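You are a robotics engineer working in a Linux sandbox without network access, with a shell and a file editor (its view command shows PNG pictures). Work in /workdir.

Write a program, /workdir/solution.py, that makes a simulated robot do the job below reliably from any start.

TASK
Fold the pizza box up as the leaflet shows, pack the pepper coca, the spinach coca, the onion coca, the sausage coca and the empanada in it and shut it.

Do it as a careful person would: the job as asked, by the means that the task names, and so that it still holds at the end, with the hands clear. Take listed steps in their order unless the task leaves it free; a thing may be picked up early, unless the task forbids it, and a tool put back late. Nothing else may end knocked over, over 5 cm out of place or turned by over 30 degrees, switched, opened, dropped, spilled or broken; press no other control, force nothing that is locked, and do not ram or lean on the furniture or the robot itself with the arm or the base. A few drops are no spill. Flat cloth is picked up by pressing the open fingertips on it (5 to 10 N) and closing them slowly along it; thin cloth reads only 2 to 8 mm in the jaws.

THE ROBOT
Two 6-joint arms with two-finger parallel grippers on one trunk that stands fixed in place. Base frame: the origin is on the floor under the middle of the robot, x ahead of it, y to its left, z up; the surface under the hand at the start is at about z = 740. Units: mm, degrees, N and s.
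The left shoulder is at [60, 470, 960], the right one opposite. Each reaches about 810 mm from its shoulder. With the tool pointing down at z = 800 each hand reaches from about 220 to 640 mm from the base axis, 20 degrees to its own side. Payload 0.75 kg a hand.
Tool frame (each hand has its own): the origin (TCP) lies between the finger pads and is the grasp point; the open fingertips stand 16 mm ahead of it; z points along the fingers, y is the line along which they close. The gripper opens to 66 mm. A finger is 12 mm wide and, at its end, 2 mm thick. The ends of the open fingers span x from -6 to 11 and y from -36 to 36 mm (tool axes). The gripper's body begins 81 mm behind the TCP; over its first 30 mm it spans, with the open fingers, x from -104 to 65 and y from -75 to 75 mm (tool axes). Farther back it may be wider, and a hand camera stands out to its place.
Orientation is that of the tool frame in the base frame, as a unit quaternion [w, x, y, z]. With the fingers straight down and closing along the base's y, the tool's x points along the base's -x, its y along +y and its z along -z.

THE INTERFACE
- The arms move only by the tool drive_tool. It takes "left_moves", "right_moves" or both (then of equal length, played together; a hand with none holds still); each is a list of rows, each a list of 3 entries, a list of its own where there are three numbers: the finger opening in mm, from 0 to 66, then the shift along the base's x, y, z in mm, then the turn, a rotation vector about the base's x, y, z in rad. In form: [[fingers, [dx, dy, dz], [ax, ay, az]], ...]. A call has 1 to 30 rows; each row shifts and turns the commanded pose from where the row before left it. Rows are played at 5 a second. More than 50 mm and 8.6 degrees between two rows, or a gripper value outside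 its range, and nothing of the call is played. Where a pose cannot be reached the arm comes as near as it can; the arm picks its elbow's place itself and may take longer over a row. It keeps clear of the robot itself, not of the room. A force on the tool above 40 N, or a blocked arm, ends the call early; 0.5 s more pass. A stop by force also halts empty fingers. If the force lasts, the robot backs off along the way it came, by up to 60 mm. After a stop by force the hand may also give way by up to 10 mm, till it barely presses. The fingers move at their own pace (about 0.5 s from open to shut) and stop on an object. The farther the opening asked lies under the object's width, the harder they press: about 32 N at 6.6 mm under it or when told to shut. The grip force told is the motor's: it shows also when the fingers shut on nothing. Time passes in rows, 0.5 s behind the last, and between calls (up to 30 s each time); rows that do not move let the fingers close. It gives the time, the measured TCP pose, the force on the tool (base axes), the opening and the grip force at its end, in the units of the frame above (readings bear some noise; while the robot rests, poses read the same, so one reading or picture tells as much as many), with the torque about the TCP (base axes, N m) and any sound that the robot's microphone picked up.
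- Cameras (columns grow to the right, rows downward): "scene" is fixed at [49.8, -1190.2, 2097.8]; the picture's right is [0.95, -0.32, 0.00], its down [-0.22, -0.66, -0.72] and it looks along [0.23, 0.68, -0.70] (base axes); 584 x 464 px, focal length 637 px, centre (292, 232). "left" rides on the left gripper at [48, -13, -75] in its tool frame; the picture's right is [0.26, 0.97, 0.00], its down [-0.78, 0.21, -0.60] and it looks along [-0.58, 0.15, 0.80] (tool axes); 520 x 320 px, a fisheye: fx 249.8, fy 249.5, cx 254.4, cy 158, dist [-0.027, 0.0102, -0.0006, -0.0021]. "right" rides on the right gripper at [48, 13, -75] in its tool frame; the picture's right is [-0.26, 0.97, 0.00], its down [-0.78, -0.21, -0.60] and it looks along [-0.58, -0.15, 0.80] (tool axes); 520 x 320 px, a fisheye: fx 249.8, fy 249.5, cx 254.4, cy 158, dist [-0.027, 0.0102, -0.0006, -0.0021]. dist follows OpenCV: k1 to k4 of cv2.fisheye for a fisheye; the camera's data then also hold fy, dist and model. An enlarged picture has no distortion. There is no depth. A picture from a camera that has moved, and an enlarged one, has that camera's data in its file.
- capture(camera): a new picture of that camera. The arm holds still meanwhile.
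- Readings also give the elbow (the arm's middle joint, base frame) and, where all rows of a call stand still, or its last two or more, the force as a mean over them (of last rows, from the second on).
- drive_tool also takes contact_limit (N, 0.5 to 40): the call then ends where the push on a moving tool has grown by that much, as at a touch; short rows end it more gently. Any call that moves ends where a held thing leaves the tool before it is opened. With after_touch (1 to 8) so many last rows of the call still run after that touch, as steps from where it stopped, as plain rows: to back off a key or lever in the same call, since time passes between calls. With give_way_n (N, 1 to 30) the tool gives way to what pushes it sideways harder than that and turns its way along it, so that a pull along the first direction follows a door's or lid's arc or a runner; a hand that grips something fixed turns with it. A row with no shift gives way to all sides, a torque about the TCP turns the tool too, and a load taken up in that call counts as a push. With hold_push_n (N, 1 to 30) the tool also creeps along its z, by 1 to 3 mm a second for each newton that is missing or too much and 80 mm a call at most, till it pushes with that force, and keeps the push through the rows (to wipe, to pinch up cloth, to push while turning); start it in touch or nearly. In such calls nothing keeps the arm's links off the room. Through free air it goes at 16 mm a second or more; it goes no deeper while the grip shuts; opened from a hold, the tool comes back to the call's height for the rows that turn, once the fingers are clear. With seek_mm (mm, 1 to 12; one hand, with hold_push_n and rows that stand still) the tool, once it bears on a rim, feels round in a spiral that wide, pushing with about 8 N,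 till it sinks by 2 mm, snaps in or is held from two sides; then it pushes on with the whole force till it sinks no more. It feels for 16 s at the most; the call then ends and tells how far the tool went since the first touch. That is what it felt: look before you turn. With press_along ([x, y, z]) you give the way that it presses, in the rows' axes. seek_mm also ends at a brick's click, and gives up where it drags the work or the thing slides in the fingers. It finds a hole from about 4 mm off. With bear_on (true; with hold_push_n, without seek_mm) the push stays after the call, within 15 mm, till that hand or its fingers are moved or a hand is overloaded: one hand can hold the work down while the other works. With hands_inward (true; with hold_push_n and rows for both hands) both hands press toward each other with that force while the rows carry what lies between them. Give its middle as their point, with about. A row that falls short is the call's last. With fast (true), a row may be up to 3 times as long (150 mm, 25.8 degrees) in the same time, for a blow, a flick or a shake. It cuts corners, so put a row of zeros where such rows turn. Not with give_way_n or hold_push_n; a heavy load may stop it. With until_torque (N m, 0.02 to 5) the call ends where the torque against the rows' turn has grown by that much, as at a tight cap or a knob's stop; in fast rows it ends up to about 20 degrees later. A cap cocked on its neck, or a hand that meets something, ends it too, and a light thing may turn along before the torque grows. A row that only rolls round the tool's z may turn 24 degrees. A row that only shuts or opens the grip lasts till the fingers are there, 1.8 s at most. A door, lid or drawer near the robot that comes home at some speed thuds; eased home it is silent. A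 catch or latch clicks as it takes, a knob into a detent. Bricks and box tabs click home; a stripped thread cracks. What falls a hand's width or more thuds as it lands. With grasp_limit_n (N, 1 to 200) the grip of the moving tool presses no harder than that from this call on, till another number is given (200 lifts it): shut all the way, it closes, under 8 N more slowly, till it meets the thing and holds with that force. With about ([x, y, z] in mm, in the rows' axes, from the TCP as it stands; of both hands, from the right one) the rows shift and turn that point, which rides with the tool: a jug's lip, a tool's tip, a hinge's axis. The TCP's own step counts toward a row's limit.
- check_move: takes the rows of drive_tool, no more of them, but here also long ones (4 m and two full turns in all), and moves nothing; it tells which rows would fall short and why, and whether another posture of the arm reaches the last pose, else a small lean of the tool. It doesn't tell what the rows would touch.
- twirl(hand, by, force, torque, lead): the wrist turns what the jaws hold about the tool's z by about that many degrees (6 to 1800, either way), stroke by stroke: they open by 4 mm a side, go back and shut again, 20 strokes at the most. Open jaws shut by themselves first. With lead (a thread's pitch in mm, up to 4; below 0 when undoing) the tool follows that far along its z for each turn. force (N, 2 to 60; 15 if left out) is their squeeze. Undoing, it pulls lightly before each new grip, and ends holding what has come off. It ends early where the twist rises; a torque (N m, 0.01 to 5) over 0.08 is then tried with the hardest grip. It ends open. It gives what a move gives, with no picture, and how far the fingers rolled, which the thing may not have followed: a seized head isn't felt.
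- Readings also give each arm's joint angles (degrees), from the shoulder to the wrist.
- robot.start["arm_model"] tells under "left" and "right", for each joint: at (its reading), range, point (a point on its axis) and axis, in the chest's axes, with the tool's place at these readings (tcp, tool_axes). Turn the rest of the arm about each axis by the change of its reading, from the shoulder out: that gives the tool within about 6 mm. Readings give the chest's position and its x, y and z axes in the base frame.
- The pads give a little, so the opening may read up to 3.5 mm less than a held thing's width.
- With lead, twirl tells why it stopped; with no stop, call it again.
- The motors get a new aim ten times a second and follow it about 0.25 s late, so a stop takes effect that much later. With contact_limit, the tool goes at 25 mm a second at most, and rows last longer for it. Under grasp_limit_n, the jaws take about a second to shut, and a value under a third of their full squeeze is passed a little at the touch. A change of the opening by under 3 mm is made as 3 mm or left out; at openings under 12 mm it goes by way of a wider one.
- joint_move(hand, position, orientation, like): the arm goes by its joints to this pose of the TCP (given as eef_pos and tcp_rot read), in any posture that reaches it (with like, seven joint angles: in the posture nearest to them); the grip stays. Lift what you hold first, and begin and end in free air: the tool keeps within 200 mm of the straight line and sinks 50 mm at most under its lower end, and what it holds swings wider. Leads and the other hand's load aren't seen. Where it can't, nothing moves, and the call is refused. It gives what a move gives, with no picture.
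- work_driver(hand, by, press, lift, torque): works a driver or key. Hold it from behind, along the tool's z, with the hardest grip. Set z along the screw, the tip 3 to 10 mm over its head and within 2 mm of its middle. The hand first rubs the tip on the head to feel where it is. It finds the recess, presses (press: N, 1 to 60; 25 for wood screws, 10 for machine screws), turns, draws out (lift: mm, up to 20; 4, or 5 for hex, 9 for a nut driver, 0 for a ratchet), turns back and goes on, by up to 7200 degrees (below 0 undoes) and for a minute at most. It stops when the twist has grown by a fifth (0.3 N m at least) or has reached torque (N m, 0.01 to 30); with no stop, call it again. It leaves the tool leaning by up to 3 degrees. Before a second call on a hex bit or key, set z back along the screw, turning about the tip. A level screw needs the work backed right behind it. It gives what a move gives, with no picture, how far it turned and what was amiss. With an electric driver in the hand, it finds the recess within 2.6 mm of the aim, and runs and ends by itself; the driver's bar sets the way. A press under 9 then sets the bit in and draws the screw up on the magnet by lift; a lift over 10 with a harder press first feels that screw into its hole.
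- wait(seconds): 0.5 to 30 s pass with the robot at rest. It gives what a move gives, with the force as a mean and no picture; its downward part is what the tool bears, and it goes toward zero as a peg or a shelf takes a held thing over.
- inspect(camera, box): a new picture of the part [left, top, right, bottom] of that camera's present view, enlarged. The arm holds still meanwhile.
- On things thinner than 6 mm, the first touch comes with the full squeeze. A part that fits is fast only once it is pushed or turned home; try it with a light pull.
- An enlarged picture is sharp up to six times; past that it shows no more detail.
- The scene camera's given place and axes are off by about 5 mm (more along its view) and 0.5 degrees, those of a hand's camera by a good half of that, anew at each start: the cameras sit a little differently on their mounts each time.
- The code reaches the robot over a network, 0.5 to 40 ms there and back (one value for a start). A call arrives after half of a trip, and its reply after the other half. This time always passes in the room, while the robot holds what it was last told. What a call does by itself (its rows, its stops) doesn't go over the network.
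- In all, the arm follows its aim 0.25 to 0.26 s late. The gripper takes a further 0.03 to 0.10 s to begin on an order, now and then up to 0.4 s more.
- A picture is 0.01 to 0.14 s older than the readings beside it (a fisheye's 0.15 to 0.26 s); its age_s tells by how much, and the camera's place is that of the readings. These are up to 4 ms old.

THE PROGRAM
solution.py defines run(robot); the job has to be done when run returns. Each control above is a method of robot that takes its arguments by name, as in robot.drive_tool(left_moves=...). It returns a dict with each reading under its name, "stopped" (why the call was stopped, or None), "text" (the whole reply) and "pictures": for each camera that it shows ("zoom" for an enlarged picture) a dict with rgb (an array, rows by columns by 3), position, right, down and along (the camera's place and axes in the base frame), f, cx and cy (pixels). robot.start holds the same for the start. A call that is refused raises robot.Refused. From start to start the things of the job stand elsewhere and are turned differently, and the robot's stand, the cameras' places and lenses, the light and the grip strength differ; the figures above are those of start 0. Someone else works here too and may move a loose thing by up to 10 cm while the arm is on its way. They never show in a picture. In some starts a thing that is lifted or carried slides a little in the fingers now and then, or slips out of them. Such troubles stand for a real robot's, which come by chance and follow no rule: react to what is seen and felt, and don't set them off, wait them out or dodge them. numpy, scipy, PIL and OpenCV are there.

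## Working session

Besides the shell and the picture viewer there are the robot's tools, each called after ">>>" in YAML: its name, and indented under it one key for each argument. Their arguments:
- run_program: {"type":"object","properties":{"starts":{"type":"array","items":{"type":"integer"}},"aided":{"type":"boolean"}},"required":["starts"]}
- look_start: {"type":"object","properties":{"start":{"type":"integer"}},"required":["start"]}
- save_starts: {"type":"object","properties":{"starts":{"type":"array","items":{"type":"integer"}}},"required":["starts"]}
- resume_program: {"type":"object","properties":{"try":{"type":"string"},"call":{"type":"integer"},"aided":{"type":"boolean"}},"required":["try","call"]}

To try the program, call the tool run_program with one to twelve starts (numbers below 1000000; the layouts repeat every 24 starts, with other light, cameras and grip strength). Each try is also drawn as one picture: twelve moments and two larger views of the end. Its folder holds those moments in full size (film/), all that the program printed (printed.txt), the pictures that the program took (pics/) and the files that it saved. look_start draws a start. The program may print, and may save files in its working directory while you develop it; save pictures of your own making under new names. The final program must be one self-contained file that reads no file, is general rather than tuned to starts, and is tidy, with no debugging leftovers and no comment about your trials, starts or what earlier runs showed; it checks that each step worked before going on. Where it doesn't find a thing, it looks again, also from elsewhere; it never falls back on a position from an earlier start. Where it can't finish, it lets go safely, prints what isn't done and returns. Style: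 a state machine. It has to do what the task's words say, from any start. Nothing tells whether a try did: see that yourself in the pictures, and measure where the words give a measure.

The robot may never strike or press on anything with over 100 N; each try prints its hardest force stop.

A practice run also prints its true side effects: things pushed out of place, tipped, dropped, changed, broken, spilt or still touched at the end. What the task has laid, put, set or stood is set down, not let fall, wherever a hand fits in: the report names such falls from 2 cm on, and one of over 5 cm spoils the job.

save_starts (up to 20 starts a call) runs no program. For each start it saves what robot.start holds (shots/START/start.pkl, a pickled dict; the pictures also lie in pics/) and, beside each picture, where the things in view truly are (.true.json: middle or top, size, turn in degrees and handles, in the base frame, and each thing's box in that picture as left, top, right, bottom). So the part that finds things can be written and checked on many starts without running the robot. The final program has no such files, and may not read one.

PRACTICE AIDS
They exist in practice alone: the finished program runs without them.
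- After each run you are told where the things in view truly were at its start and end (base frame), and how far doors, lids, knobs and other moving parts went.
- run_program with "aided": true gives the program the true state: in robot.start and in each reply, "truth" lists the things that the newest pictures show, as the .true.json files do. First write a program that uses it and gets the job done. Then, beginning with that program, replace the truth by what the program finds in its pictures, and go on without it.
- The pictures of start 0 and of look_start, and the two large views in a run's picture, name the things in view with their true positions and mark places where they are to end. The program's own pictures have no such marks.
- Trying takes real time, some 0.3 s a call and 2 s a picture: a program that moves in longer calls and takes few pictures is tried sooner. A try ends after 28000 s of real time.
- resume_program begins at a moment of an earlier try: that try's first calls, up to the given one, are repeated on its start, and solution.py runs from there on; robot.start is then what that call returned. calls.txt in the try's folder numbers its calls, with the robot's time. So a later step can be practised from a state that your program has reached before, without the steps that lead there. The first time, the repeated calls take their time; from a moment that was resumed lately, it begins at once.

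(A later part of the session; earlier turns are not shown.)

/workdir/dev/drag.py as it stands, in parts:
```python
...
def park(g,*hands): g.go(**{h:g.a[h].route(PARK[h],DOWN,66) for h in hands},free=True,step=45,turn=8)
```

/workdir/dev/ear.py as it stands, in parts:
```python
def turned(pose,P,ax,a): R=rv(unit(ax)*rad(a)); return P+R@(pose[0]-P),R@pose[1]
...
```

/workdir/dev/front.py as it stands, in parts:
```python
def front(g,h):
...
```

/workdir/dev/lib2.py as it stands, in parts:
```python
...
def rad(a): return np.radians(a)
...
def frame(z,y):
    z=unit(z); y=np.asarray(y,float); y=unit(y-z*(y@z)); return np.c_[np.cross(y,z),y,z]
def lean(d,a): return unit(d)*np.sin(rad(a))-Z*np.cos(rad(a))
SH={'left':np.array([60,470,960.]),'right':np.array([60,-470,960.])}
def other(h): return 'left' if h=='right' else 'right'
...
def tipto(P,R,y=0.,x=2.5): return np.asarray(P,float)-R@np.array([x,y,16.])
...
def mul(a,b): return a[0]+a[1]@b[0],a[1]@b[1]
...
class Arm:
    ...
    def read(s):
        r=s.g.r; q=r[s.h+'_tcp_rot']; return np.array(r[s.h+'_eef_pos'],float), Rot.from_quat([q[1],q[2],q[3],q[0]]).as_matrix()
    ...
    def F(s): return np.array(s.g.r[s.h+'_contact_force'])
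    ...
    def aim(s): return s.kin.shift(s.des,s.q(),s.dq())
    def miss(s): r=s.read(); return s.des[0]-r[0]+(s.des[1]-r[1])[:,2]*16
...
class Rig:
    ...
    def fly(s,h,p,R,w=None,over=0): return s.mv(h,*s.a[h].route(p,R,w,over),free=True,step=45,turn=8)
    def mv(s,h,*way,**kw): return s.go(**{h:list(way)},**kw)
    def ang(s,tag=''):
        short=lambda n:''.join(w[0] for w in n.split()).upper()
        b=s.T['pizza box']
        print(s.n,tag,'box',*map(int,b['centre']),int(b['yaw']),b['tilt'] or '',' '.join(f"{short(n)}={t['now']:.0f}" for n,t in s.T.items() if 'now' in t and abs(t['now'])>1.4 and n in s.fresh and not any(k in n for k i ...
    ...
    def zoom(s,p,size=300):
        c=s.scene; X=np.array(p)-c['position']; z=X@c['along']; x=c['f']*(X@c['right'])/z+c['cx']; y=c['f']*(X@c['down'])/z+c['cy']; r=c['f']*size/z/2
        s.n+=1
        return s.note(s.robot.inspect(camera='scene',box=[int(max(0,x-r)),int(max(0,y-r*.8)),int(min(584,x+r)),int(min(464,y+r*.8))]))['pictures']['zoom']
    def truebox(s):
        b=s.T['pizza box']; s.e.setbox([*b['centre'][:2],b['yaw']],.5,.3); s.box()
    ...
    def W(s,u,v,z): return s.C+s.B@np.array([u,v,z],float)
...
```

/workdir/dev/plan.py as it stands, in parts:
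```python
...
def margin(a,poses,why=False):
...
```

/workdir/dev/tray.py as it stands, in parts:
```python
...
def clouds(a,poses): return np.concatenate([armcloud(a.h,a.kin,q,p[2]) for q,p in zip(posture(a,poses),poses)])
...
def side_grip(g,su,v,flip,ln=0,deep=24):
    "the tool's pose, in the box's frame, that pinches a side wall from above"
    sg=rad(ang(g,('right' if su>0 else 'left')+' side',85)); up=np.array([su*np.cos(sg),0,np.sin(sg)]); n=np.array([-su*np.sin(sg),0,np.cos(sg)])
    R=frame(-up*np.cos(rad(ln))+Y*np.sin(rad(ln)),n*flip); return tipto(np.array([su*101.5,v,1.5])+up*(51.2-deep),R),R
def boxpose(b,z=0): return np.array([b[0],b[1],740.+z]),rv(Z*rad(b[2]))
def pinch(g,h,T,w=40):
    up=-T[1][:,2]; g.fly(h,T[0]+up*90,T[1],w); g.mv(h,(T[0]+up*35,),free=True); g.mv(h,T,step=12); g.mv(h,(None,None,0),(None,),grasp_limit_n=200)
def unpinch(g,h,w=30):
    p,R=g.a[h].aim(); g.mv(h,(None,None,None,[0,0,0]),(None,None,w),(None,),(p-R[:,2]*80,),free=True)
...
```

```bash
cd /workdir; for f in geom fold plan drag tray ear front e25 e26 fake lg; do echo "#### $f"; cat dev/$f.py; done; cat b.sh p.sh
```

```text
#### geom
from scipy.spatial import cKDTree
def _box(x,y,z,s=12):
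    ax=[np.linspace(a,b,max(2,int((b-a)/s)+2)) for a,b in (x,y,z)]
    G=np.stack(np.meshgrid(*ax),-1).reshape(-1,3)
    m=np.zeros(len(G),bool)
    for i,(a,b) in enumerate((x,y,z)): m|=(G[:,i]==a)|(G[:,i]==b)
    return G[m]
def fingers(w):
    P=[]
    for sg in (1,-1):
        for d in np.linspace(0,97,14):
            t=min(d,60); xa,xb=-4-t*.36,8+t*.36; yi=w/2+max(0,d-25)*.1; yo=w/2+2+t*.37
            for x in np.linspace(xa,xb,3 if d<30 else 5): P+=[[x,sg*yi,16-d],[x,sg*yo,16-d]]
    return np.array(P)
BODY={h:np.r_[_box((-22,22),(-75,75),(-111,-81)),_box((-33,33),(-30,30),(-111,-81)),_box((36,62),(s*13-12,s*13+12),(-88,-63)),_box((-104,-40),(-21,21),(-150,-95)),_box((-35,28),(-22,22),(-215,-111))] for h,s in (('left',-1),('right',1))}
def armcloud(h,kin,q,w):
    p,R,J=kin.fk(q); P=np.r_[fingers(w),BODY[h]]@R.T+p
    Rr=np.eye(3); t=np.zeros(3)
    for i in range(2):
        Ri=rv(kin.ax[i]*rad(q[i]-kin.at[i])); t=t+Rr@(kin.pt[i]-Ri@kin.pt[i]); Rr=Rr@Ri
    el=Rr@kin.pt[2]+t; wr=p-R[:,2]*200; d=unit(wr-el); a=unit(np.cross(d,Z)); b=np.cross(a,d)
    ring=np.array([a*np.cos(t)+b*np.sin(t) for t in np.arange(8)*np.pi/4])*32
    return np.r_[P,(np.linspace(el,wr+d*15,14)[:,None]+ring).reshape(-1,3)]
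def platform_gap(P):
    return np.sqrt(np.maximum(P[:,0]-170,0)**2+np.maximum(np.maximum(P[:,2]-833,770-P[:,2]),0)**2).min()
def gap(A,B): return cKDTree(A).query(B)[0].min()
#### fold
FAKE=False; QUIET=True
def bite_path(L,d,a0,tmax,goal):
    "(tilt, opening, squeeze, flap angle) with one fingertip anchored d inside the crease"
    A=np.array([-d,1.5]); e=lambda a:np.array([np.cos(rad(a)),np.sin(rad(a))])
    edge=lambda a:L*e(a)+1.5*e(a-90)-A
    hc=max(edge(a0)[1],-2.4); out=[]; a=a0; t=0
    while a0<36 and t<tmax:
        a+=2; D=edge(a); t=np.degrees(np.arctan2(D[1],D[0])-np.arcsin(hc/np.linalg.norm(D)))
        out.append((t,D@e(t)-.09*max(hc,0),4,a))
    if a0>=36 or a-t>40:
        while a<min(goal,tmax+84):
            a+=2; D=edge(a); t=t if a0<36 else min(tmax,tmax*(a-a0)/max(104-a0,20)); out.append((t,min(66,D@e(t)-.09*(D@e(t+90))),1.5,a))
        if d>.74*L:
            r=(A+out[-1][1]*e(t))@e(a)
            while a<goal:
                a+=2; D=r*e(a)+1.5*e(a-90)-A; t=np.degrees(np.arctan2(D[1],D[0]))
                if edge(a)@e(t)-.09*(edge(a)@e(t+90))*-1<1: break
                out.append((t,np.linalg.norm(D),1.5,a))
    return out
def thin(path,dt=4,dw=3.2):
    out=[path[0]]
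    for p in path[1:-1]:
        if abs(p[0]-out[-1][0])>=dt or abs(p[1]-out[-1][1])>=dw: out.append(p)
    return out+[path[-1]]
def bear(g,h,want,most=33,side=0):
    "press down until the arm reads about this force"
    a=g.a[h]; N=-a.force[2]
    for k in range(3):
        F=a.F(); e=np.sqrt(max(want**2-F[:2]@F[:2],100))-F[2]; N1=np.clip(N+.8*e,8,most)
        if abs(N1-N)<2 or FAKE: break
        N=N1; g.mv(h,(None,None,None,-Z*N+side))
    return N
class Fold:
    def __init__(s,g,h,hinge,out,L,name,lean0=0):
        s.g=g; s.h=h; s.a=g.a[h]; s.hinge=hinge; s.out=np.array(out,float); s.L=L; s.name=name; s.lean0=lean0; s.skew=6 if lean0 else 0; s.frame()
    def frame(s):
        g=s.g; s.o=g.B@s.out; s.ax=np.cross(s.o,Z); s.H=g.W(*s.hinge,0); d=outward(s.h,s.H)
        z=lean(s.ax*np.sign(s.ax@d),s.lean0); s.R0=frame(z,s.o)
        if s.R0[:,0]@-d<0: s.R0=frame(z,-s.o)
        s.so=np.sign(s.R0[:,1]@s.o); k=-1 if s.R0[2,0]>0 else 1; s.xc=2.5+5*k*min(1,s.lean0/3)
        s.R0=rv(-Z*rad(s.skew)*np.sign(np.cross(Z,s.R0[:,0]*k)@s.o))@s.R0
    def R(s,t): return rv(s.ax*rad(t))@s.R0
    def at(s,I,t,w,sq=0,F=None): return tipto(I,s.R(t),-s.so*w/2,s.xc),s.R(t),max(w-sq,0),F
    def angle(s): T=s.g.T; return T[s.name]['now']+(T['wall top']['now'] if s.name=='inner wall' else 0)
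    def W(s): return s.g.r[s.h+'_width']
    def tips(s): p,R=s.a.pose(); return [p+R@[s.xc,k*s.so*s.W()/2,16] for k in(-1,1)]
    def say(s,tag):
        if not FAKE: s.txt+=f" |{tag} {s.angle():.0f} {s.W():.0f} {s.g.r[s.h+'_grip_force']:.0f} {np.linalg.norm(s.a.F()):.0f}"
    def land(s,d,t0,hov,first):
        g,h=s.g,s.h; s.frame(); s.txt=f'd{d:.0f}'
        if first: g.fly(h,*s.at(s.H-s.o*d+Z*70,t0,66)[:3]); g.e.loosen(4,2); g.look(h)
        g.truebox(); s.frame(); I=s.H-s.o*d+Z*3
        g.mv(h,s.at(I+Z*hov,t0,66),free=True); g.mv(h,s.at(I+Z*hov,t0,66),s.at(I+Z*6,t0,66),free=True,step=12)
        g.mv(h,s.at(I,t0,66),(None,None,None,-Z*12),step=3,grasp_limit_n=200); return I
    def load(s,want,most):
        F=s.a.F(); e=np.sqrt(max(want**2-F[:2]@F[:2],100))-F[2]; s.N=np.clip(s.N+np.clip(.8*e,-8,8),8,most); return -Z*s.N-s.o*2
    def leave(s,I,t,w,a):
        g,h=s.g,s.h; n=max(int((66-w)/6),3); g.mv(h,(None,None,None,-Z*6)); s.a.frozen=None
        d=np.r_[HOME[:2],740]+rv(Z*rad(HOME[2]))@g.B.T@(I-g.C)-I; d*=min(1,14/max(np.linalg.norm(d),1e-6)); I=I+d
        g.mv(h,s.at(I,t,w)[:2]+(None,-Z*6+d/5),*[s.at(I,t+(10-t)*(k/n)**2,w+(66-w)*min(1,k/(n-1))) for k in range(1,n+1)],(None,None,None,[0,0,0]),s.at(I+Z*15,5,66),turn=8,step=15,late=True)
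        g.mv(h,s.at(I+Z*(s.L*np.sin(rad(min(90,.63*a)))+10),0,66),free=True)
        if FAKE: return .63*a-10.5
        print(g.n,s.txt,f'r{s.angle():.0f}',*map(int,g.T['pizza box']['centre'][:2]),int(g.T['pizza box']['yaw'])); return s.angle()
    def pry(s,first=False,tmax=38):
        g,h,a=s.g,s.h,s.a; t=-3.3; I=s.land(62.5-s.L,t,14,first); a.freeze(s.at(I,t,62.5),s.at(I,16,62.5)); s.N=20; F=-Z*20-s.o*2
        g.mv(h,s.at(I,t,66,0,F),s.at(I,t,62.5,6,F),(None,),(None,),late=True); g.mv(h,(None,None,None,s.load(31,34)))
        for al in (3,9,14,18,22,26,31,37,44,52):
            I=np.r_[s.tips()[0][:2],743]; w=s.W(); d=max(w+2-s.L,0); t1=np.degrees(np.arctan2(s.L*np.sin(rad(al))-3,s.L*np.cos(rad(al))+d))+.5
            if t1>tmax+3 or w<s.L-9: break
            t=min(t1,tmax); g.mv(h,s.at(I,t,w,min(11,6+al/3),s.load(31 if al<19 else 27,34)),turn=4); s.say('')
            if al>3 and g.r[h+'_grip_force']<3 and not FAKE: break
        return s.leave(I,t,s.W(),al)
    def bite(s,a0,goal=160,tmax=40,first=False):
        g,h=s.g,s.h; d=min(66-s.L*np.cos(rad(a0))-1.5*np.sin(rad(a0))-3.5,s.L+2); t0=-1.5; s.N=16
        I=s.land(d,t0,max(12,s.L*np.sin(rad(a0))+10),first); path=thin(bite_path(s.L,d,a0,tmax,goal))
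        g.mv(h,(None,None,None,-Z*16),s.at(I,t0,path[0][1],7 if a0<36 else 1.5,-Z*16-s.o*2),(None,),late=True)
        for k in range(0,len(path),4):
            F=s.load(28,22); part=path[k:k+4]
            g.mv(h,*[s.at(I,t,w,1.5+a/40 if sq<2 else 5 if a-t>36 else 11,F) for t,w,sq,a in part],turn=8,late=part[0][2]<2)
        g.mv(h,(None,),(None,)); s.say(f'{path[-1][3]:.0f}')
        return s.leave(I,*path[-1][:2],path[-1][3])
    def run(s,goal=160,enough=80,most=9,a=0):
        for k in range(most):
            try: a=s.pry(k==0) if a<8 else s.bite(a,goal,first=k==0)
            except Abort: print(s.txt); s.g.mv(s.h,(None,None,66),(None,),(s.a.aim()[0]+Z*70,s.R(0)),free=True); a=s.angle()
            if a>enough: break
        release(s.g,s.h,50); return a
#### plan
HULL=np.array([[x,y,z] for x in(-22,22) for y in(-75,75) for z in(-111,-96,-81)]+[[x,y,z] for x in(-104,-40) for y in(-21,21) for z in(-150,-122,-95)]+[[62,y,z] for y in(-25,25) for z in(-88,-63)],float)
def margin(a,poses,why=False):
    "how comfortably the arm holds these poses, in a row; below 0 it cannot"
    q=None; M=[]
    for p,R,*_ in poses:
        q,e=a.kin.solve(p,R,q); r=q-a.dq(); P=HULL@R.T+p
        gap=np.hypot(np.maximum(P[:,0]-170,0),np.maximum(P[:,2]-833,0)).min()
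        M.append([(67-r[1])/5,(r[2]-20)/8,(r[4]-14)/8,(120-r[4])/5,(165-abs(r[3]))/10,(165-abs(r[5]))/10,(gap-8)/6,(P[:,2].min()-752)/6,(1-e)*5 if e>1 else 9])
    M=np.min(M,0)
    return (M.min(),['shoulder','elbow','sing','wrist','roll3','roll5','platform','table','reach'][M.argmin()]) if why else M.min()
def fold_poses(f):
    f.frame(); return [f.at(f.H-f.o*d+Z*3,t,w) for d,t,w in((10,0,66),(10,20,60),(10,40,57),(46,40,35),(46,20,60),(46,0,66))]
def best_fold(g,mid,out,L,name,span,hands=SH,say=False):
    out=np.array(out,float); al=np.cross(Z,out)[:2]; best=[]
    for h in hands:
        for k in (0,-.5,.5,-1,1):
            for ln in (6,12,18):
                f=Fold(g,h,np.array(mid)+al*k*span,out,L,name,ln); m,w=margin(g.a[h],fold_poses(f),True)
                best.append((min(m,1.2)-ln/40-abs(k)/5,len(best),f,m,w))
    _,_,f,m,w=max(best)
    if say: print(name,f.h,f.hinge,f.lean0,round(m,1),w)
    return f,m
FOLDS={'right side':((101.5,0),X,51.2,65),'left side':((-101.5,0),-X,51.2,65),'right lid wing':((97,245),X,42,35),'left lid wing':((-97,245),-X,42,35),'lid flap':((0,315.6),Y,42,55)}
def fold(g,name,**k):
    mid,out,L,span=FOLDS[name]; return best_fold(g,mid,out,L,name,span,**k)
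#### drag
def best_press(g,h,spots,boxes,w=0):
    best=[]
    for uv in spots:
        for a in (0,12,24,36):
            P=[np.array([b[0],b[1],743.])+rv(Z*rad(b[2]))@[*uv,0] for b in boxes]; R=natural(h,np.mean(P,0),a)
            m=margin(g.a[h],[(tipto(p,R),R) for p in P]); best.append((min(m,1.5)-a/40-len(best)/100,len(best),uv,R))
    return max(best)[2:]
def drag(g,goal,N=9):
    b0=g.e.x[24:].copy(); goal=np.array(goal,float); goal[2]=b0[2]+(goal[2]-b0[2]+180)%360-180
    if np.linalg.norm((goal-b0)*[1,1,3])<8: return
    front='left' if g.V[1]<0 else 'right'; S={}
    for h,spots in ((front,[(0,-70),(60,-70),(-60,-70),(0,-120),(60,-120),(-60,-120)]),(other(front),[(0,230),(60,230),(-60,230),(0,290),(60,290),(-60,290)])):
        S[h]=best_press(g,h,spots,(b0,goal))
    def at(h,k,z=0):
        b=b0+(goal-b0)*k; return tipto(np.array([b[0],b[1],743.+z])+rv(Z*rad(b[2]))@[*S[h][0],0],S[h][1])
    both=lambda f,**kw:g.go(**{h:f(h) for h in SH},**kw)
    both(lambda h:[(at(h,0,90),S[h][1],0),(at(h,0,25),)],free=True,step=45,turn=8); both(lambda h:[(at(h,0,6),)],step=10,free=True)
    both(lambda h:[(at(h,0,-1),),(None,None,None,-Z*N)],step=4)
    far=max(np.linalg.norm(at(h,1)-at(h,0)) for h in SH); n=int(far/8)+2
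    push=lambda h:unit(at(h,1)-at(h,0))*N*.5*min(1,np.linalg.norm(at(h,1)-at(h,0))/10)-Z*N
    both(lambda h:[(at(h,k/n,-1),None,None,push(h)) for k in range(1,n+1)]+[(None,)]); g.ang('dragged')
    for _ in range(3):
        if max(np.linalg.norm(g.a[h].miss()[:2]) for h in SH)<3: break
        both(lambda h:[(None,None,None,g.a[h].needed(2,.9,12)),(None,)]); g.ang(f'fix {g.L.miss()} {g.R.miss()}')
    both(lambda h:[(None,None,None,-Z*N),(None,None,None,[0,0,0]),(at(h,1,10),),(at(h,1,120),)],free=True,step=40); g.ang('up')
    if FAKE: g.T['pizza box'].update(centre=[*goal[:2],741],yaw=goal[2])
def park(g,*hands): g.go(**{h:g.a[h].route(PARK[h],DOWN,66) for h in hands},free=True,step=45,turn=8)
#### tray
def posture(a,poses):
    return [a.kin.solve(p,R)[0] for p,R,*_ in poses]
def clouds(a,poses): return np.concatenate([armcloud(a.h,a.kin,q,p[2]) for q,p in zip(posture(a,poses),poses)])
def hold(g,h,uv,work,want=20):
    "press the base down, leaning clear of the other hand's poses"
    a=g.a[h]; tree=cKDTree(np.concatenate([clouds(g.a[other(h)],[w]) for w in work])); P=g.W(*uv,3); best=[]; d0=outward(h,P)
    for ln in (0,10,20,30):
        for az in (0,-30,30,-60,60):
            for roll in (0,-45,45):
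                d=rv(Z*rad(az))@d0; R=frame(lean(d,ln),np.cross(Z,d))@rv(Z*rad(roll)); way=[(tipto(P+Z*90,R),R,0),(tipto(P,R),R,0)]; m=margin(a,way)
                if m>.2: c=tree.query(clouds(a,way[1:]))[0].min(); best.append((min(m,1)+min(c-30,30)/15-ln/60-abs(roll)/300,len(best),R,(ln,az,roll,float(round(m,1)),round(c))))
    _,_,R,info=max(best); print('hold',info); T=tipto(P,R)
    g.fly(h,T+Z*110,R,0); g.mv(h,(T+Z*25,),free=True,step=45); g.mv(h,(T+Z*6,),step=10,free=True)
    g.mv(h,(T,),(None,None,None,-Z*want),step=4)
def side_grip(g,su,v,flip,ln=0,deep=24):
    "the tool's pose, in the box's frame, that pinches a side wall from above"
    sg=rad(ang(g,('right' if su>0 else 'left')+' side',85)); up=np.array([su*np.cos(sg),0,np.sin(sg)]); n=np.array([-su*np.sin(sg),0,np.cos(sg)])
    R=frame(-up*np.cos(rad(ln))+Y*np.sin(rad(ln)),n*flip); return tipto(np.array([su*101.5,v,1.5])+up*(51.2-deep),R),R
def boxpose(b,z=0): return np.array([b[0],b[1],740.+z]),rv(Z*rad(b[2]))
def pinch(g,h,T,w=40):
    up=-T[1][:,2]; g.fly(h,T[0]+up*90,T[1],w); g.mv(h,(T[0]+up*35,),free=True); g.mv(h,T,step=12); g.mv(h,(None,None,0),(None,),grasp_limit_n=200)
def unpinch(g,h,w=30):
    p,R=g.a[h].aim(); g.mv(h,(None,None,None,[0,0,0]),(None,None,w),(None,),(p-R[:,2]*80,),free=True)
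def carry(g,goal):
    g.truebox(); b0=g.e.x[24:].copy(); goal=np.array(goal,float); goal[2]=b0[2]+(goal[2]-b0[2]+180)%360-180; best=[]
    for h in SH:
        for su in(1,-1):
            for flip in(1,-1):
                T=side_grip(g,su,40,flip); best.append((margin(g.a[h],[mul(boxpose(b),T) for b in(b0,goal)]),len(best),h,T))
    m,_,h,T=max(best); pinch(g,h,mul(boxpose(b0),T)); g.mv(h,mul(boxpose(b0,3),T),mul(boxpose(goal,3),T),mul(boxpose(goal),T),step=12,turn=3); g.ang(f'carried {h} {m:.1f} {g.a[h].miss()}'); unpinch(g,h); park(g,h)
#### ear
def turned(pose,P,ax,a): R=rv(unit(ax)*rad(a)); return P+R@(pose[0]-P),R@pose[1]
def ang(g,name,fake=0): return fake if FAKE else g.T[name]['now']
def ear_name(su,sv): return f"{'right' if su>0 else 'left'} {'back' if sv>0 else 'front'} ear"
def ear_path(g,su,sv,flip,r=43,deep=22):
    sg=rad(ang(g,ear_name(su,sv).split()[0]+' side',85)); up=g.B@[su*np.cos(sg),0,np.sin(sg)]; n=g.B@[-su*np.sin(sg),0,np.cos(sg)]; o=g.V*sv
    P0=g.W(su*101.5,sv*88.2,1.5); R=frame(-up,n*flip); T=(tipto(P0+up*(49.4-deep)+o*r,R),R)
    return lambda e,z=0:turned((T[0]+up*z,R),P0,np.cross(o,n),e)
def ear_plan(g,h,su,sv,e0,goal):
    return max((margin(g.a[h],[ear_path(g,su,sv,f)(e) for e in np.linspace(e0,goal,7)],True),f) for f in(1,-1))
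def ear(g,h,su,sv,goal=155,deep=22):
    name=ear_name(su,sv); a=g.a[h]; g.truebox(); e0=ang(g,name); m,flip=ear_plan(g,h,su,sv,e0,goal); f=ear_path(g,su,sv,flip,43-(22-deep)/3,deep); txt=f'{name} {m[0]:.1f}{m[1]}'
    g.fly(h,*f(e0,70),30); g.mv(h,f(e0,32),free=True,step=20); g.mv(h,f(e0),step=10); g.mv(h,(None,None,0),(None,),grasp_limit_n=200)
    for e1 in (40,80,115,goal):
        if e1<=e0: continue
        g.mv(h,*[f(e) for e in np.linspace(e0,e1,6)[1:]],turn=8); e0=e1
        if not FAKE: txt+=f" |{e1} {ang(g,name):.0f} s{ang(g,name.split()[0]+' side'):.0f} w{g.r[h+'_width']:.0f} m{np.linalg.norm(a.miss()):.0f}"
    e1=.63*goal-10; g.mv(h,*[f(e) for e in np.linspace(goal,e1,8)[1:]],turn=8); g.mv(h,(None,None,22),(None,),f(e1,70),free=True); g.ang(txt)
def ears(g,h,sv,goal=155,deep=22):
    g.truebox(); work=[(*ear_path(g,su,sv,ear_plan(g,h,su,sv,0,155)[1])(e),30) for su in(1,-1) for e in(0,50,100,150)]
    hold(g,other(h),(0,-sv*140),work,20)
    for su in (1,-1): ear(g,h,su,sv,goal,deep)
    park(g,h); release(g,other(h),100); park(g,other(h))
#### front
def front(g,h):
    H=other(h); g.truebox(); a=g.a[h]; b=boxpose(g.e.x[24:]); best=[]
    def tool(v,z,t,w,k,flip):
        "k=-1: the outer fingertip is at (v, z), k=1: the inner one; t tilts the hand outward"
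        R=frame(lean(Y,t),Y*flip); return (*mul(b,(tipto([0,v-91.5,z],R,k*flip*w/2),R)),w)
    arc=lambda th,r:(-r*np.cos(rad(th)),1.5+r*np.sin(rad(th)))
    def ways(f):
        up=[tool(*arc(th,r),35,60,-1,f) for th,r in ((12,90),(25,86),(40,84),(55,84),(70,84),(85,86),(100,86))]+[tool(30,76,32,60,-1,f),tool(38,64,28,60,-1,f)]
        swap=[tool(38,64,28,w,-1,f) for w in (45,30,15,0)]+[tool(38,62,t,w,1,f) for t,w in((22,15),(15,30),(8,45),(4,60))]
        down=[tool(7+40*np.cos(rad(e))+3*np.sin(rad(e)),53-40*np.sin(rad(e))+3*np.cos(rad(e)),0,w,1,f) for e,w in((0,62),(15,60),(30,54),(45,44),(60,33),(75,22),(90,10))]
        return up,swap,down
    m,f=max((margin(a,sum(ways(f),[]),True),f) for f in(1,-1)); up,swap,down=ways(f); tree=cKDTree(np.concatenate([clouds(a,[w]) for w in(up[-1],down[0],down[-1])]))
    for su in(1,-1):
        for flip in(1,-1):
            for ln in(0,-10,-20):
                T=mul(b,side_grip(g,su,50,flip,ln)); k=margin(g.a[H],[T,(T[0]+Z*45,T[1])]); c=tree.query(clouds(g.a[H],[(*T,0)]))[0].min(); best.append((min(k,1)+min(c-30,30)/15+ln/60,len(best),T,(su,flip,ln,round(k,1),round(c))))
    _,_,T,info=max(best); print('front',m,info)
    g.fly(h,*tool(-125,70,35,60,-1,f)); g.mv(h,tool(-120,14,35,60,-1,f),free=True); g.mv(h,tool(-118,4,35,60,-1,f),step=6)
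    pinch(g,H,T); g.mv(H,(T[0]+Z*45,),step=12); g.ang(f"lifted IW z {g.T['inner wall']['centre'][2]}")
    g.mv(h,tool(-93,4,35,60,-1,f),step=8); g.mv(H,T,(None,None,None,-Z*10),step=12); g.ang('under')
    for part,late in ((up[:3],0),(up[3:6],0),(up[6:],0),(swap,1),(down[:3],1),(down[3:5],1),(down[5:],1)):
        g.mv(h,*part,step=12,late=late); g.ang(f"{a.miss()} w{g.r[h+'_width']:.0f} F{a.F()}")
    g.mv(h,(None,None,0),(None,),(None,)); g.ang(f"shut w{g.r[h+'_width']:.1f}"); g.zoom(g.W(0,-60,30),300)
    g.mv(h,(None,None,50),(None,),(None,)); g.ang('open'); g.mv(h,(a.aim()[0]+Z*80,),free=True); unpinch(g,H); park(g,*SH)
def roll(g,h):
    H=other(h); g.truebox(); a=g.a[h]; b=boxpose(g.e.x[24:]); e=lambda t:np.array([-np.cos(rad(t)),np.sin(rad(t))])
    def tool(vz,t,w,f,F=None):
        R=frame(lean(Y,t),Y*f); return (*mul(b,(tipto([0,vz[0]-91.5,vz[1]],R,f*w/2),R)),w,F)
    def at(fw,top,t,w,f,r=40,N=0):
        n=e(fw+top-90); return tool([0,1.5]+51.2*e(fw)+6.5*e(fw+top/2)+r*e(fw+top)+2*n,t,w,f,-N*b[1]@np.r_[0,n])
    def two(fw,top,r,s,f,N=0,sq=0):
        n=e(fw+top-90); I=[0,1.5]+51.2*e(fw)+6.5*e(fw+top/2)+r*e(fw+top)+1.5*n; O=[0,1.5]+s*e(fw)+1.5*e(fw-90); D=I-O
        p,R,w,F=tool(I,np.degrees(np.arctan2(D[1],D[0])),np.linalg.norm(D),f,-N*Z); return p,R,max(w-sq,0),F
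    def ways(f): return [[at(30,0,30,0,f),at(45,0,30,0,f),at(58,5,30,0,f),at(68,14,30,0,f,N=1)],[at(74,28,30,0,f,N=1),at(76,45,30,0,f,N=2)],[at(77,60,30,0,f,N=2),at(78,75,30,0,f,N=2),at(78,90,30,0,f,N=3)],
        [at(78,90,30,w,f,N=3) for w in(12,24,36,48,60)],[two(78,100,40,32,f,3),two(80,112,41,28,f,3)],[two(83,125,42,22,f,3),two(86,138,43,18,f,3,2)],[two(88,150,43,14,f,2,3),two(90,165,43,11,f,1,3),two(90,180,43,9,f,0,3)]]
    m,f=max((margin(a,sum(ways(f),[]),True),f) for f in(1,-1)); W=ways(f); print('roll',m)
    hold(g,H,(0,120),[W[2][-1][:3],W[4][-1][:3],W[-1][-1][:3]],22)
    p,R=W[0][0][:2]; g.fly(h,p-g.V*25+Z*80,R,0); g.mv(h,(p-g.V*25,),free=True)
    for k,part in enumerate(W):
        g.mv(h,*part,step=12,late=k>2); g.ang(f"{a.miss()} w{g.r[h+'_width']:.0f} F{a.F()}")
    g.mv(h,(None,None,0),(None,),(None,)); g.ang(f"shut w{g.r[h+'_width']:.1f}"); g.zoom(g.W(0,-60,30),300)
    g.mv(h,(None,None,50),(None,),(None,)); g.ang('open'); g.mv(h,(a.aim()[0]+Z*80,),free=True); release(g,H,100); park(g,*SH); g.zoom(g.W(0,-60,30),300); g.ang()
#### e25
def main(g,robot):
    def side(name):
        g.truebox(); k,m=fold(g,name); print(name,k.h,k.lean0,round(m,1)); k.run(152,78); park(g,k.h)
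    g.stages(('place',0),('far',lambda:side('left side')),('near',lambda:side('right side')))
    print(' '*700)
RESUME=('034_start21','place')
#### e26
def main(g,robot):
    g.mute=('back ear',)
    g.stages(('front',0),('roll',lambda:roll(g,'left')))
    print(' '*700)
RESUME=('054_start21','front')
#### fake
import sys,pickle,json
st=int(sys.argv[1]); src=sys.argv[2] if len(sys.argv)>2 else 'solution.py'
G={}; exec(open('/workdir/dev/lib2.py').read(),G); exec(open('/workdir/dev/geom.py').read(),G); globals().update(G)
class Fake:
    class Refused(Exception): pass
    def __init__(s,st):
        s.start=pickle.load(open(f'/workdir/shots/{st}/start.pkl','rb')); T={}
        for c in ['scene','left','right']:
            for t in json.load(open(f'/workdir/shots/{st}/pics/000_{c}.true.json'))['things']: T[t['name']]=t
        s.start['truth']=list(T.values()); s.k={h:Kin(s.start['arm_model'][h]) for h in SH}; s.q={h:s.k[h].at.copy() for h in SH}
        s.c={h:s.k[h].fk(s.q[h])[:2] for h in SH}; s.w={h:66 for h in SH}; s.n=0
    def reply(s):
        r={'stopped':None,'text':'','truth':s.start['truth'],'pictures':{c:s.start['pictures']['scene'] for c in ('left','right','scene','zoom')}}
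        for h in SH:
            p,R,_=s.k[h].fk(s.q[h]); q=Rot.from_matrix(R).as_quat()
            r.update({h+'_eef_pos':p,h+'_tcp_rot':q[[3,0,1,2]],h+'_contact_force':[0,0,0],h+'_width':max(s.w[h],50 if s.w[h]==45 else 0),h+'_grip_force':0,h+'_moment':[0,0,0],h+'_joint angles':np.insert(s.q[h],2,0)})
        return r
    def drive_tool(s,left_moves=None,right_moves=None,**kw):
        s.n+=1; mv={h:m for h,m in (('left',left_moves),('right',right_moves)) if m}; W={}
        def warn(k,v): W[k]=min(W.get(k,1e9),round(float(v)))
        for i in range(len(next(iter(mv.values())))):
            for h,m in mv.items():
                s.w[h]=m[i][0]; s.c[h]=plus(s.c[h],np.r_[m[i][1],m[i][2]]); q,e,_=s.k[h].ik(*s.c[h],s.q[h],60); s.q[h]=q
                if e>1: warn(h+' reach',-e)
                if abs(q[4])<12: warn(h+' singular',abs(q[4]))
                if q[2]<22: warn(h+' elbow',q[2])
                if max(abs(q[3]),abs(q[5]))>168: warn(h+' roll',175-max(abs(q[3]),abs(q[5])))
            C={h:armcloud(h,s.k[h],s.q[h],s.w[h]) for h in SH}
            d=gap(C['left'],C['right'])
            if d<35: warn('arms',d)
            for h in mv:
                d=platform_gap(C[h])
                if d<12: warn(h+' platform',d)
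                z=C[h][240:,2].min()-740
                if z<15: warn(h+' body height',z)
        if W: print('   WARN',s.n,W)
        return s.reply()
    def capture(s,**k): s.n+=1; return s.reply()
    inspect=capture; wait=capture
if __name__=='__main__':
    S={'START':st}; exec(open(src).read(),S); S['done']=lambda:0; S['FAKE']=True
    S['Rig'].ang=lambda *a:0; S['Rig'].look=lambda *a,**k:0; S['FRIC']*=0; S['STIFF']*=1e6
    S['run'](Fake(st))
#### lg
import pickle,sys,glob,numpy as np
exec(open('dev/lib2.py').read())
d=sorted(glob.glob('runs/*'))[-1] if len(sys.argv)<5 else 'runs/'+sys.argv[4]
L,P=pickle.load(open(d+'/log.pkl','rb')); h=sys.argv[1]
for i,(r,c) in enumerate(L):
    q=np.array(r[h+'_joint angles'])[[0,1,3,4,5,6]]
    if int(sys.argv[2])<=i<int(sys.argv[3]):
        k=r[h+'_tcp_rot']; R=Rot.from_quat([*k[1:],k[0]]).as_matrix(); e=diff(c[h][1],(np.array(r[h+'_eef_pos']),R))
        print(i,np.round(r[h+'_eef_pos']),'miss',e[:3].round(),np.degrees(e[3:]).round(),'F',np.round(r[h+'_contact_force']),'q',q.round(),'w',r[h+'_width'],r[h+'_grip_force'],'STOP' if r['stopped'] else '')
cd /workdir; cat dev/lib2.py dev/geom.py dev/fold.py dev/plan.py dev/drag.py dev/tray.py dev/ear.py dev/front.py "$@" > solution.py
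R=$(ls -d /workdir/runs/* | tail -${2:-1}); for r in $R; do grep -v '^ *$' $r/printed.txt | sed 's/  */ /g;s/\[ /[/g' | cut -c1-170 | tail -${1:-60}; done
```

```bash
cd /workdir; ls runs/054_start21 runs/054_start21/film runs/056_start21; ls start0/pics; cat shots/21/pics/*scene*.true.json | head -c 6000
```

```text
runs/054_start21:
calls.txt
film
film.png
log.pkl
marks.pkl
pics
printed.txt
solution.py

runs/054_start21/film:
00_386s.png
01_407s.png
02_407s.png
03_431s.png
04_456s.png
05_456s.png
06_481s.png
07_481s.png
08_508s.png
09_536s.png
10_536s.png
11_545s.png

runs/056_start21:
calls.txt
film
film.png
log.pkl
marks.pkl
printed.txt
solution.py
000_left.json
000_left.png
000_right.json
000_right.png
000_scene.json
000_scene.png
{"time_s": 0.0, "things": [{"name": "pizza box", "centre": [376.0, 18.0, 741.0], "size": [203.0, 183.0, 3.0], "yaw": 171.0, "tilt": 0, "foot_top_z": [740.0, 743.0], "box": [185, 153, 329, 236]}, {"name": "pepper coca", "centre": [400.0, 286.0, 760.0], "size": [56.0, 46.0, 20.0], "yaw": -65.0, "tilt": 0, "foot_top_z": [750.0, 770.0], "box": [191, 101, 225, 123]}, {"name": "pizza box inside", "top": [376.0, 17.0, 743.0], "size": [176.0, 146.0], "yaw": 171.0}, {"name": "spinach coca", "centre": [473.0, 328.0, 760.0], "size": [56.0, 46.0, 20.0], "yaw": -66.0, "tilt": 0, "foot_top_z": [750.0, 770.0], "box": [217, 85, 250, 106]}, {"name": "onion coca", "centre": [547.0, 371.0, 760.0], "size": [56.0, 46.0, 20.0], "yaw": -56.0, "tilt": 0, "foot_top_z": [750.0, 770.0], "box": [241, 71, 267, 89]}, {"name": "sausage coca", "centre": [445.0, -457.0, 760.0], "size": [56.0, 46.0, 20.0], "yaw": 99.0, "tilt": 0, "foot_top_z": [750.0, 770.0], "box": [441, 340, 499, 390]}, {"name": "empanada", "centre": [361.0, -470.0, 760.0], "size": [56.0, 46.0, 20.0],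 "yaw": 102.0, "tilt": 0, "foot_top_z": [750.0, 770.0], "box": [392, 375, 449, 425]}, {"name": "pizza box back wall", "centre": [359.0, -98.0, 741.0], "moves": "turns", "axis": [-0.99, 0.15, 0.0], "pivot": [363.0, -72.0, 741.0], "now": -0.0, "shut_open": [90.0, 0.0], "box": [209, 209, 342, 257]}, {"name": "pizza box lid", "centre": [342.0, -208.0, 741.0], "moves": "turns", "axis": [-0.99, 0.15, 0.0], "pivot": [355.0, -123.0, 741.0], "now": 0.0, "shut_open": [90.0, 0.0], "box": [219, 228, 387, 339]}, {"name": "pizza box right back ear", "centre": [233.0, -78.0, 741.0], "handles": [[234.0, -101.0, 741.0]], "moves": "turns", "axis": [-0.99, 0.15, 0.0], "pivot": [237.0, -50.0, 741.0], "now": 0.0, "shut_open": [90.0, 0.0], "box": [177, 235, 215, 264]}, {"name": "pizza box right lid wing", "centre": [226.0, -194.0, 741.0], "handles": [[210.0, -204.0, 741.0]], "moves": "turns", "axis": [0.15, 0.99, 0.0], "pivot": [246.0, -194.0, 741.0], "now": 0.0, "shut_open": [90.0, 0.0], "box": [199, 258, 250, 335]}, {"name": "pizza box right front ear", "centre": [268.0, 153.0, 741.0], "handles": [[276.0, 175.0, 741.0]], "moves": "turns", "axis": [0.99, -0.15, 0.0], "pivot": [263.0, 124.0, 741.0], "now": -0.0, "shut_open": [90.0, 0.0], "box": [161, 157, 183, 179]}, {"name": "pizza box left back ear", "centre": [485.0, -116.0, 741.0], "handles": [[471.0, -136.0, 741.0]], "moves": "turns", "axis": [-0.99, 0.15, 0.0], "pivot": [490.0, -88.0, 741.0], "now": 0.0, "shut_open": [90.0, 0.0], "box": [331, 202, 366, 230]}, {"name": "pizza box left lid wing", "centre": [458.0, -229.0, 741.0], "handles": [[471.0, -243.0, 741.0]], "moves": "turns", "axis": [-0.15, -0.99, 0.0], "pivot": [438.0, -223.0, 741.0], "now": 0.0, "shut_open": [90.0, 0.0], "box": [340, 230, 407, 299]}, {"name": "pizza box front wall",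 "centre": [394.0, 134.0, 741.0], "moves": "turns", "axis": [0.99, -0.15, 0.0], "pivot": [390.0, 109.0, 741.0], "now": -0.0, "shut_open": [90.0, 0.0], "box": [178, 139, 293, 174]}, {"name": "pizza box wall top", "centre": [398.0, 163.0, 741.0], "moves": "turns", "axis": [0.99, -0.15, 0.0], "pivot": [397.0, 159.0, 741.0], "now": -0.0, "shut_open": [90.0, 0.0], "box": [180, 138, 283, 158]}]}
```

View /workdir/runs/056_start21/film.png

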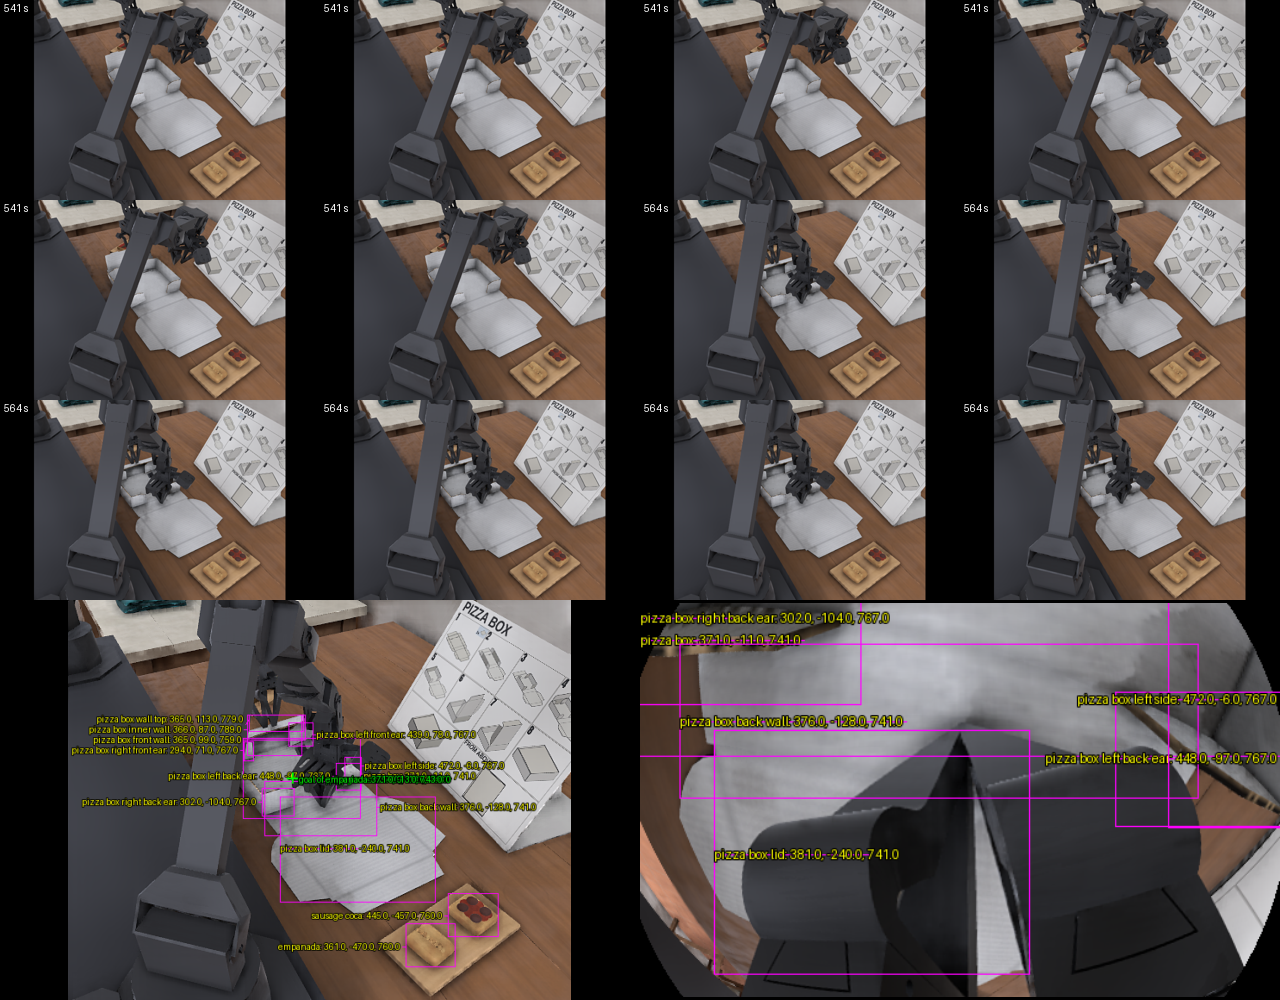

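View /workdir/start0/pics/000_scene.png

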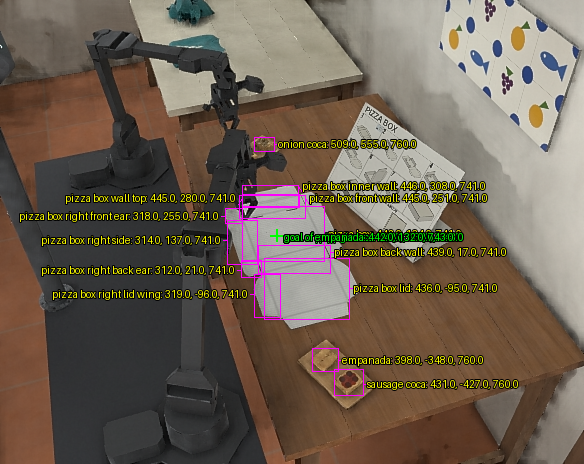

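```bash
cd /workdir; cat runs/055_start21/printed.txt | grep -v '^ *$' | cut -c1-200; echo ----; cat runs/056_start21/printed.txt | grep -v '^ *$'| cut -c1-200; ls runs/055_start21/pics
```

```text
roll (np.float64(2.190369223502631), 'sing')
hold (0, -60, 45, 4.2, 64)
331 [2.7 2.5 1.3] w0 F[-2.1  4.5  1.1] box 368 -10 743 -177 1 BW=0.9 RBE=86.8 RFE=86.7 LBE=87.9 FW=79.0 WT=5.0 IW=2.4 LFE=87.4
332 [ 3.5 -1.4  3.7] w0 F[-4.3  8.5  2.4] box 368 -10 741 -177  RBE=86.8 RFE=109.3 LBE=87.9 FW=94.0 WT=20.2 IW=12.7 LFE=121.2
333 [ 3.5 -2.  -2.3] w0 F[-8.9 11.5 15. ] box 368 -10 741 -177  RBE=86.8 RFE=116.7 LBE=87.9 FW=94.1 WT=59.2 IW=16.8 LFE=118.9
334 [ 0.7  2.5 -1.2] w66 F[ 6.1 -8.4  4.7] box 368 -10 741 -177  RBE=86.8 RFE=119.5 LBE=87.9 FW=93.3 WT=61.7 IW=18.0 LFE=120.0
335 [ -0.6   9.8 -24.7] w48 F[-8.7  4.7 32.9] box 368 -10 741 -177  RBE=86.8 RFE=119.9 LBE=87.9 FW=92.2 WT=56.7 IW=35.4 LFE=120.1
!! 336 left row 3 (left hand): the force on the tool passed its limit a
----
roll (np.float64(1.9258052552492675), 'sing')
hold (0, -60, 45, 4.2, 61)
331 [1.3 0.9 1.1] w0 F[-3.7  4.3  1.3] box 368 -9 743 -177 1 RFE=85 FW=72 WT=4 IW=2 LFE=86
332 [ 0.7 -0.6  4.1] w0 F[-4.8  7.4  2. ] box 368 -9 741 -177  RFE=92 FW=91 WT=9 IW=5 LFE=92 LS=82
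333 [-1.7 -0.5 -0.6] w0 F[-2.1  3.9  7.5] box 368 -9 741 -177  RFE=128 FW=96 WT=47 IW=12 LFE=124 LS=76
334 [ -1.3   2.9 -13.6] w60 F[-1.7  2.5 12. ] box 368 -9 741 -177  RFE=82 FW=44 WT=102 IW=7 LFE=82 LS=85
!! 335 left row 3 (left hand): the force on the tool passed its limit als: cannot access 'runs/055_start21/pics': No such file or directory
```

```bash
cd /workdir; python3 - <<'E'
s=open('dev/front.py').read()
s=s[:s.index('def roll(g,h)')]
s+='''def side_holder(g,H,work,lift=0):
    b=boxpose(g.e.x[24:]); tree=cKDTree(np.concatenate([clouds(g.a[other(H)],[w[:3]]) for w in work])); best=[]
    for su in(1,-1):
        for flip in(1,-1):
            for ln in(0,-10,-20):
                T=mul(b,side_grip(g,su,50,flip,ln)); k=margin(g.a[H],[T,(T[0]+Z*lift,T[1])]); c=tree.query(clouds(g.a[H],[(*T,0)]))[0].min()
                best.append((min(k,1)+min(c-30,30)/15+ln/60,len(best),T,su,(su,flip,ln,round(k,1),round(c))))
    _,_,T,su,info=max(best); print('holder',info); return T,su
def roll(g,h):
    H=other(h); g.truebox(); a=g.a[h]; b=boxpose(g.e.x[24:]); e=lambda t:np.array([-np.cos(rad(t)),np.sin(rad(t))])
    def tool(vz,t,w,f,F=None):
        R=frame(lean(Y,t),Y*f); return (*mul(b,(tipto([0,vz[0]-91.5,vz[1]],R,f*w/2),R)),w,F)
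    def tip(fw,top,r): return [0,1.5]+51.2*e(fw)+6.5*e(fw+min(top*.75,90))+r*e(fw+top)+2*e(fw+top-90)
    def one(fw,top,f,N=0): return tool(tip(fw,top,40),36,60,f,-N*b[1]@np.r_[0,e(fw+top-90)])
    def two(top,t,f,N=0,sq=0,r=40,push=2):
        I=tip(90,top,r); p,R,w,F=tool(I,t,(I[0]+1.5)/np.cos(rad(t)),f,-N*Z+g.V*push); return p,R,max(w-sq,0),F
    def ways(f): return [[one(30,0,f),one(45,0,f),one(60,0,f),one(75,3,f),one(88,8,f,2)],[one(90,25,f,3),one(90,42,f,3)],[one(90,55,f,4),two(70,33,f,3)],
        [two(85,25,f,4),two(100,15,f,4)],[two(112,8,f,4),two(124,3,f,4,1)],[two(136,0,f,3,2),two(148,0,f,3,2,39)],[two(160,0,f,2,3,38),two(170,0,f,1,3,38),two(180,0,f,0,3,38,0)]]
    m,f=max((margin(a,sum(ways(f),[]),True),f) for f in(1,-1)); W=ways(f); print('roll',m)
    T,su=side_holder(g,H,[W[2][-1],W[4][-1],W[-1][-1]]); pinch(g,H,T); s0=ang(g,('right' if su>0 else 'left')+' side',85)
    g.mv(H,(None,None,None,-Z*8),(*turned(T,g.W(su*101.5,0,1.5),-su*g.V,93-s0),None,-Z*14),(None,),step=5,turn=3); g.ang('held')
    p,R=W[0][0][:2]; g.fly(h,p-g.V*25+Z*80,R,60); g.mv(h,(p-g.V*25,),free=True)
    for k,part in enumerate(W):
        g.mv(h,*part,step=12,late=k>1); g.ang(f"{a.miss()} w{g.r[h+'_width']:.0f} F{a.F()}")
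    g.mv(h,(None,None,0),(None,),(None,)); g.ang(f"shut w{g.r[h+'_width']:.1f}"); g.zoom(g.W(0,-60,30),300)
    g.mv(h,(None,None,50),(None,),(None,)); g.ang('open'); g.mv(h,(a.aim()[0]+Z*80,),free=True); unpinch(g,H); park(g,*SH); g.zoom(g.W(0,-60,30),300); g.ang()
'''
open('dev/front.py','w').write(s)
E
sh b.sh dev/e26.py
```

```text
(no output)
```

>>> resume_program:
  try: "054_start21"
  call: 324
  aided: true

```text
start 21: the program ran to its end; ended at 581 s after 21 calls; force stops 0; side effects: none; picture: runs/057_start21/film.png
truly, at the start (base frame, mm): pizza box middle [376.0, 18.0, 741.0], turned 171.0 degrees; pepper coca middle [400.0, 286.0, 760.0], turned -65.0 degrees; pizza box inside top [376.0, 17.0, 743.0], turned 171.0 degrees; spinach coca middle [473.0, 328.0, 760.0], turned -66.0 degrees; onion coca middle [547.0, 371.0, 760.0], turned -56.0 degrees; sausage coca middle [445.0, -457.0, 760.0], turned 99.0 degrees; empanada middle [361.0, -470.0, 760.0], turned 102.0 degrees; pizza box back wall middle [359.0, -98.0, 741.0], turned to -0.0 degrees (shut 90.0, open 0.0); pizza box lid middle [342.0, -208.0, 741.0], turned to 0.0 degrees (shut 90.0, open 0.0); pizza box right back ear middle [233.0, -78.0, 741.0], turned to 0.0 degrees (shut 90.0, open 0.0); pizza box right lid wing middle [226.0, -194.0, 741.0], turned to 0.0 degrees (shut 90.0, open 0.0); pizza box right front ear middle [268.0, 153.0, 741.0], turned to -0.0 degrees (shut 90.0, open 0.0); pizza box left back ear middle [485.0, -116.0, 741.0], turned to 0.0 degrees (shut 90.0, open 0.0); pizza box left lid wing middle [458.0, -229.0, 741.0], turned to 0.0 degrees (shut 90.0, open 0.0); pizza box front wall middle [394.0, 134.0, 741.0], turned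 to -0.0 degrees (shut 90.0, open 0.0); pizza box wall top middle [398.0, 163.0, 741.0], turned to -0.0 degrees (shut 90.0, open 0.0)
truly, at the end (base frame, mm): pizza box middle [368.0, -13.0, 742.0], turned -176.0 degrees; pepper coca middle [405.0, 288.0, 760.0], turned -64.0 degrees; pizza box inside top [369.0, -15.0, 743.0], turned -176.0 degrees; spinach coca middle [477.0, 331.0, 760.0], turned -66.0 degrees; onion coca middle [550.0, 374.0, 760.0], turned -56.0 degrees; sausage coca middle [445.0, -457.0, 760.0], turned 99.0 degrees; empanada middle [361.0, -470.0, 760.0], turned 102.0 degrees; pizza box lid flap middle [391.0, -349.0, 742.0], turned to 0.3 degrees (shut 90.0, open 0.0); pizza box right lid wing middle [267.0, -253.0, 742.0], turned to 0.4 degrees (shut 90.0, open 0.0); serving board middle [403.0, -463.0, 745.0], turned 99.0 degrees; pizza box lid middle [384.0, -242.0, 741.0], turned to 0.0 degrees (shut 90.0, open 0.0); serving board middle [478.0, 332.0, 745.0], turned -59.0 degrees; pizza box wall top middle [360.0, 112.0, 783.0], turned to 23.0 degrees (shut 90.0, open 0.0); pizza box inner wall middle [361.0, 95.0, 804.0], turned to 64.6 degrees (shut 90.0, open 0.0); pizza box right back ear middle [298.0, -108.0, 770.0], turned to 86.8 degrees (shut 90.0, open 0.0); pizza box left lid wing middle [501.0, -238.0, 742.0], turned to 0.3 degrees (shut 90.0, open 0.0)
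truly, parts that move: pizza box back wall turns from 90 (shut) to 0 (open) degrees: -0 at the start, -0 to 0.1 on the way, -0 at the end; pizza box lid turns from 90 (shut) to 0 (open) degrees: 0 at the start, -0.1 to 0 on the way, 0 at the end; pizza box right back ear turns from 90 (shut) to 0 (open) degrees: 0 at the start, 0 to 86.8 on the way, 86.8 at the end; pizza box right lid wing turns from 90 (shut) to 0 (open) degrees: 0 at the start, 0 to 0.4 on the way, 0.4 at the end; pizza box right front ear turns from 90 (shut) to 0 (open) degrees: -0 at the start, -0 to 96.1 on the way, 83.5 at the end; pizza box left back ear turns from 90 (shut) to 0 (open) degrees: 0 at the start, 0 to 87.9 on the way, 87.8 at the end; pizza box left lid wing turns from 90 (shut) to 0 (open) degrees: 0 at the start, 0 to 0.3 on the way, 0.3 at the end; pizza box front wall turns from 90 (shut) to 0 (open) degrees: -0 at the start, -0 to 90.6 on the way, 49.1 at the end
W=91 WT=52 IW=124 RS=87 LFE=90 LS=92
341 open box 370 -15 741 -176  RFE=89 FW=88 WT=40 IW=109 RS=87 LFE=90 LS=92
345  box 368 -13 742 -176  WT=23 IW=65
345 == roll box 368 -13 742 -176  WT=23 IW=65
```

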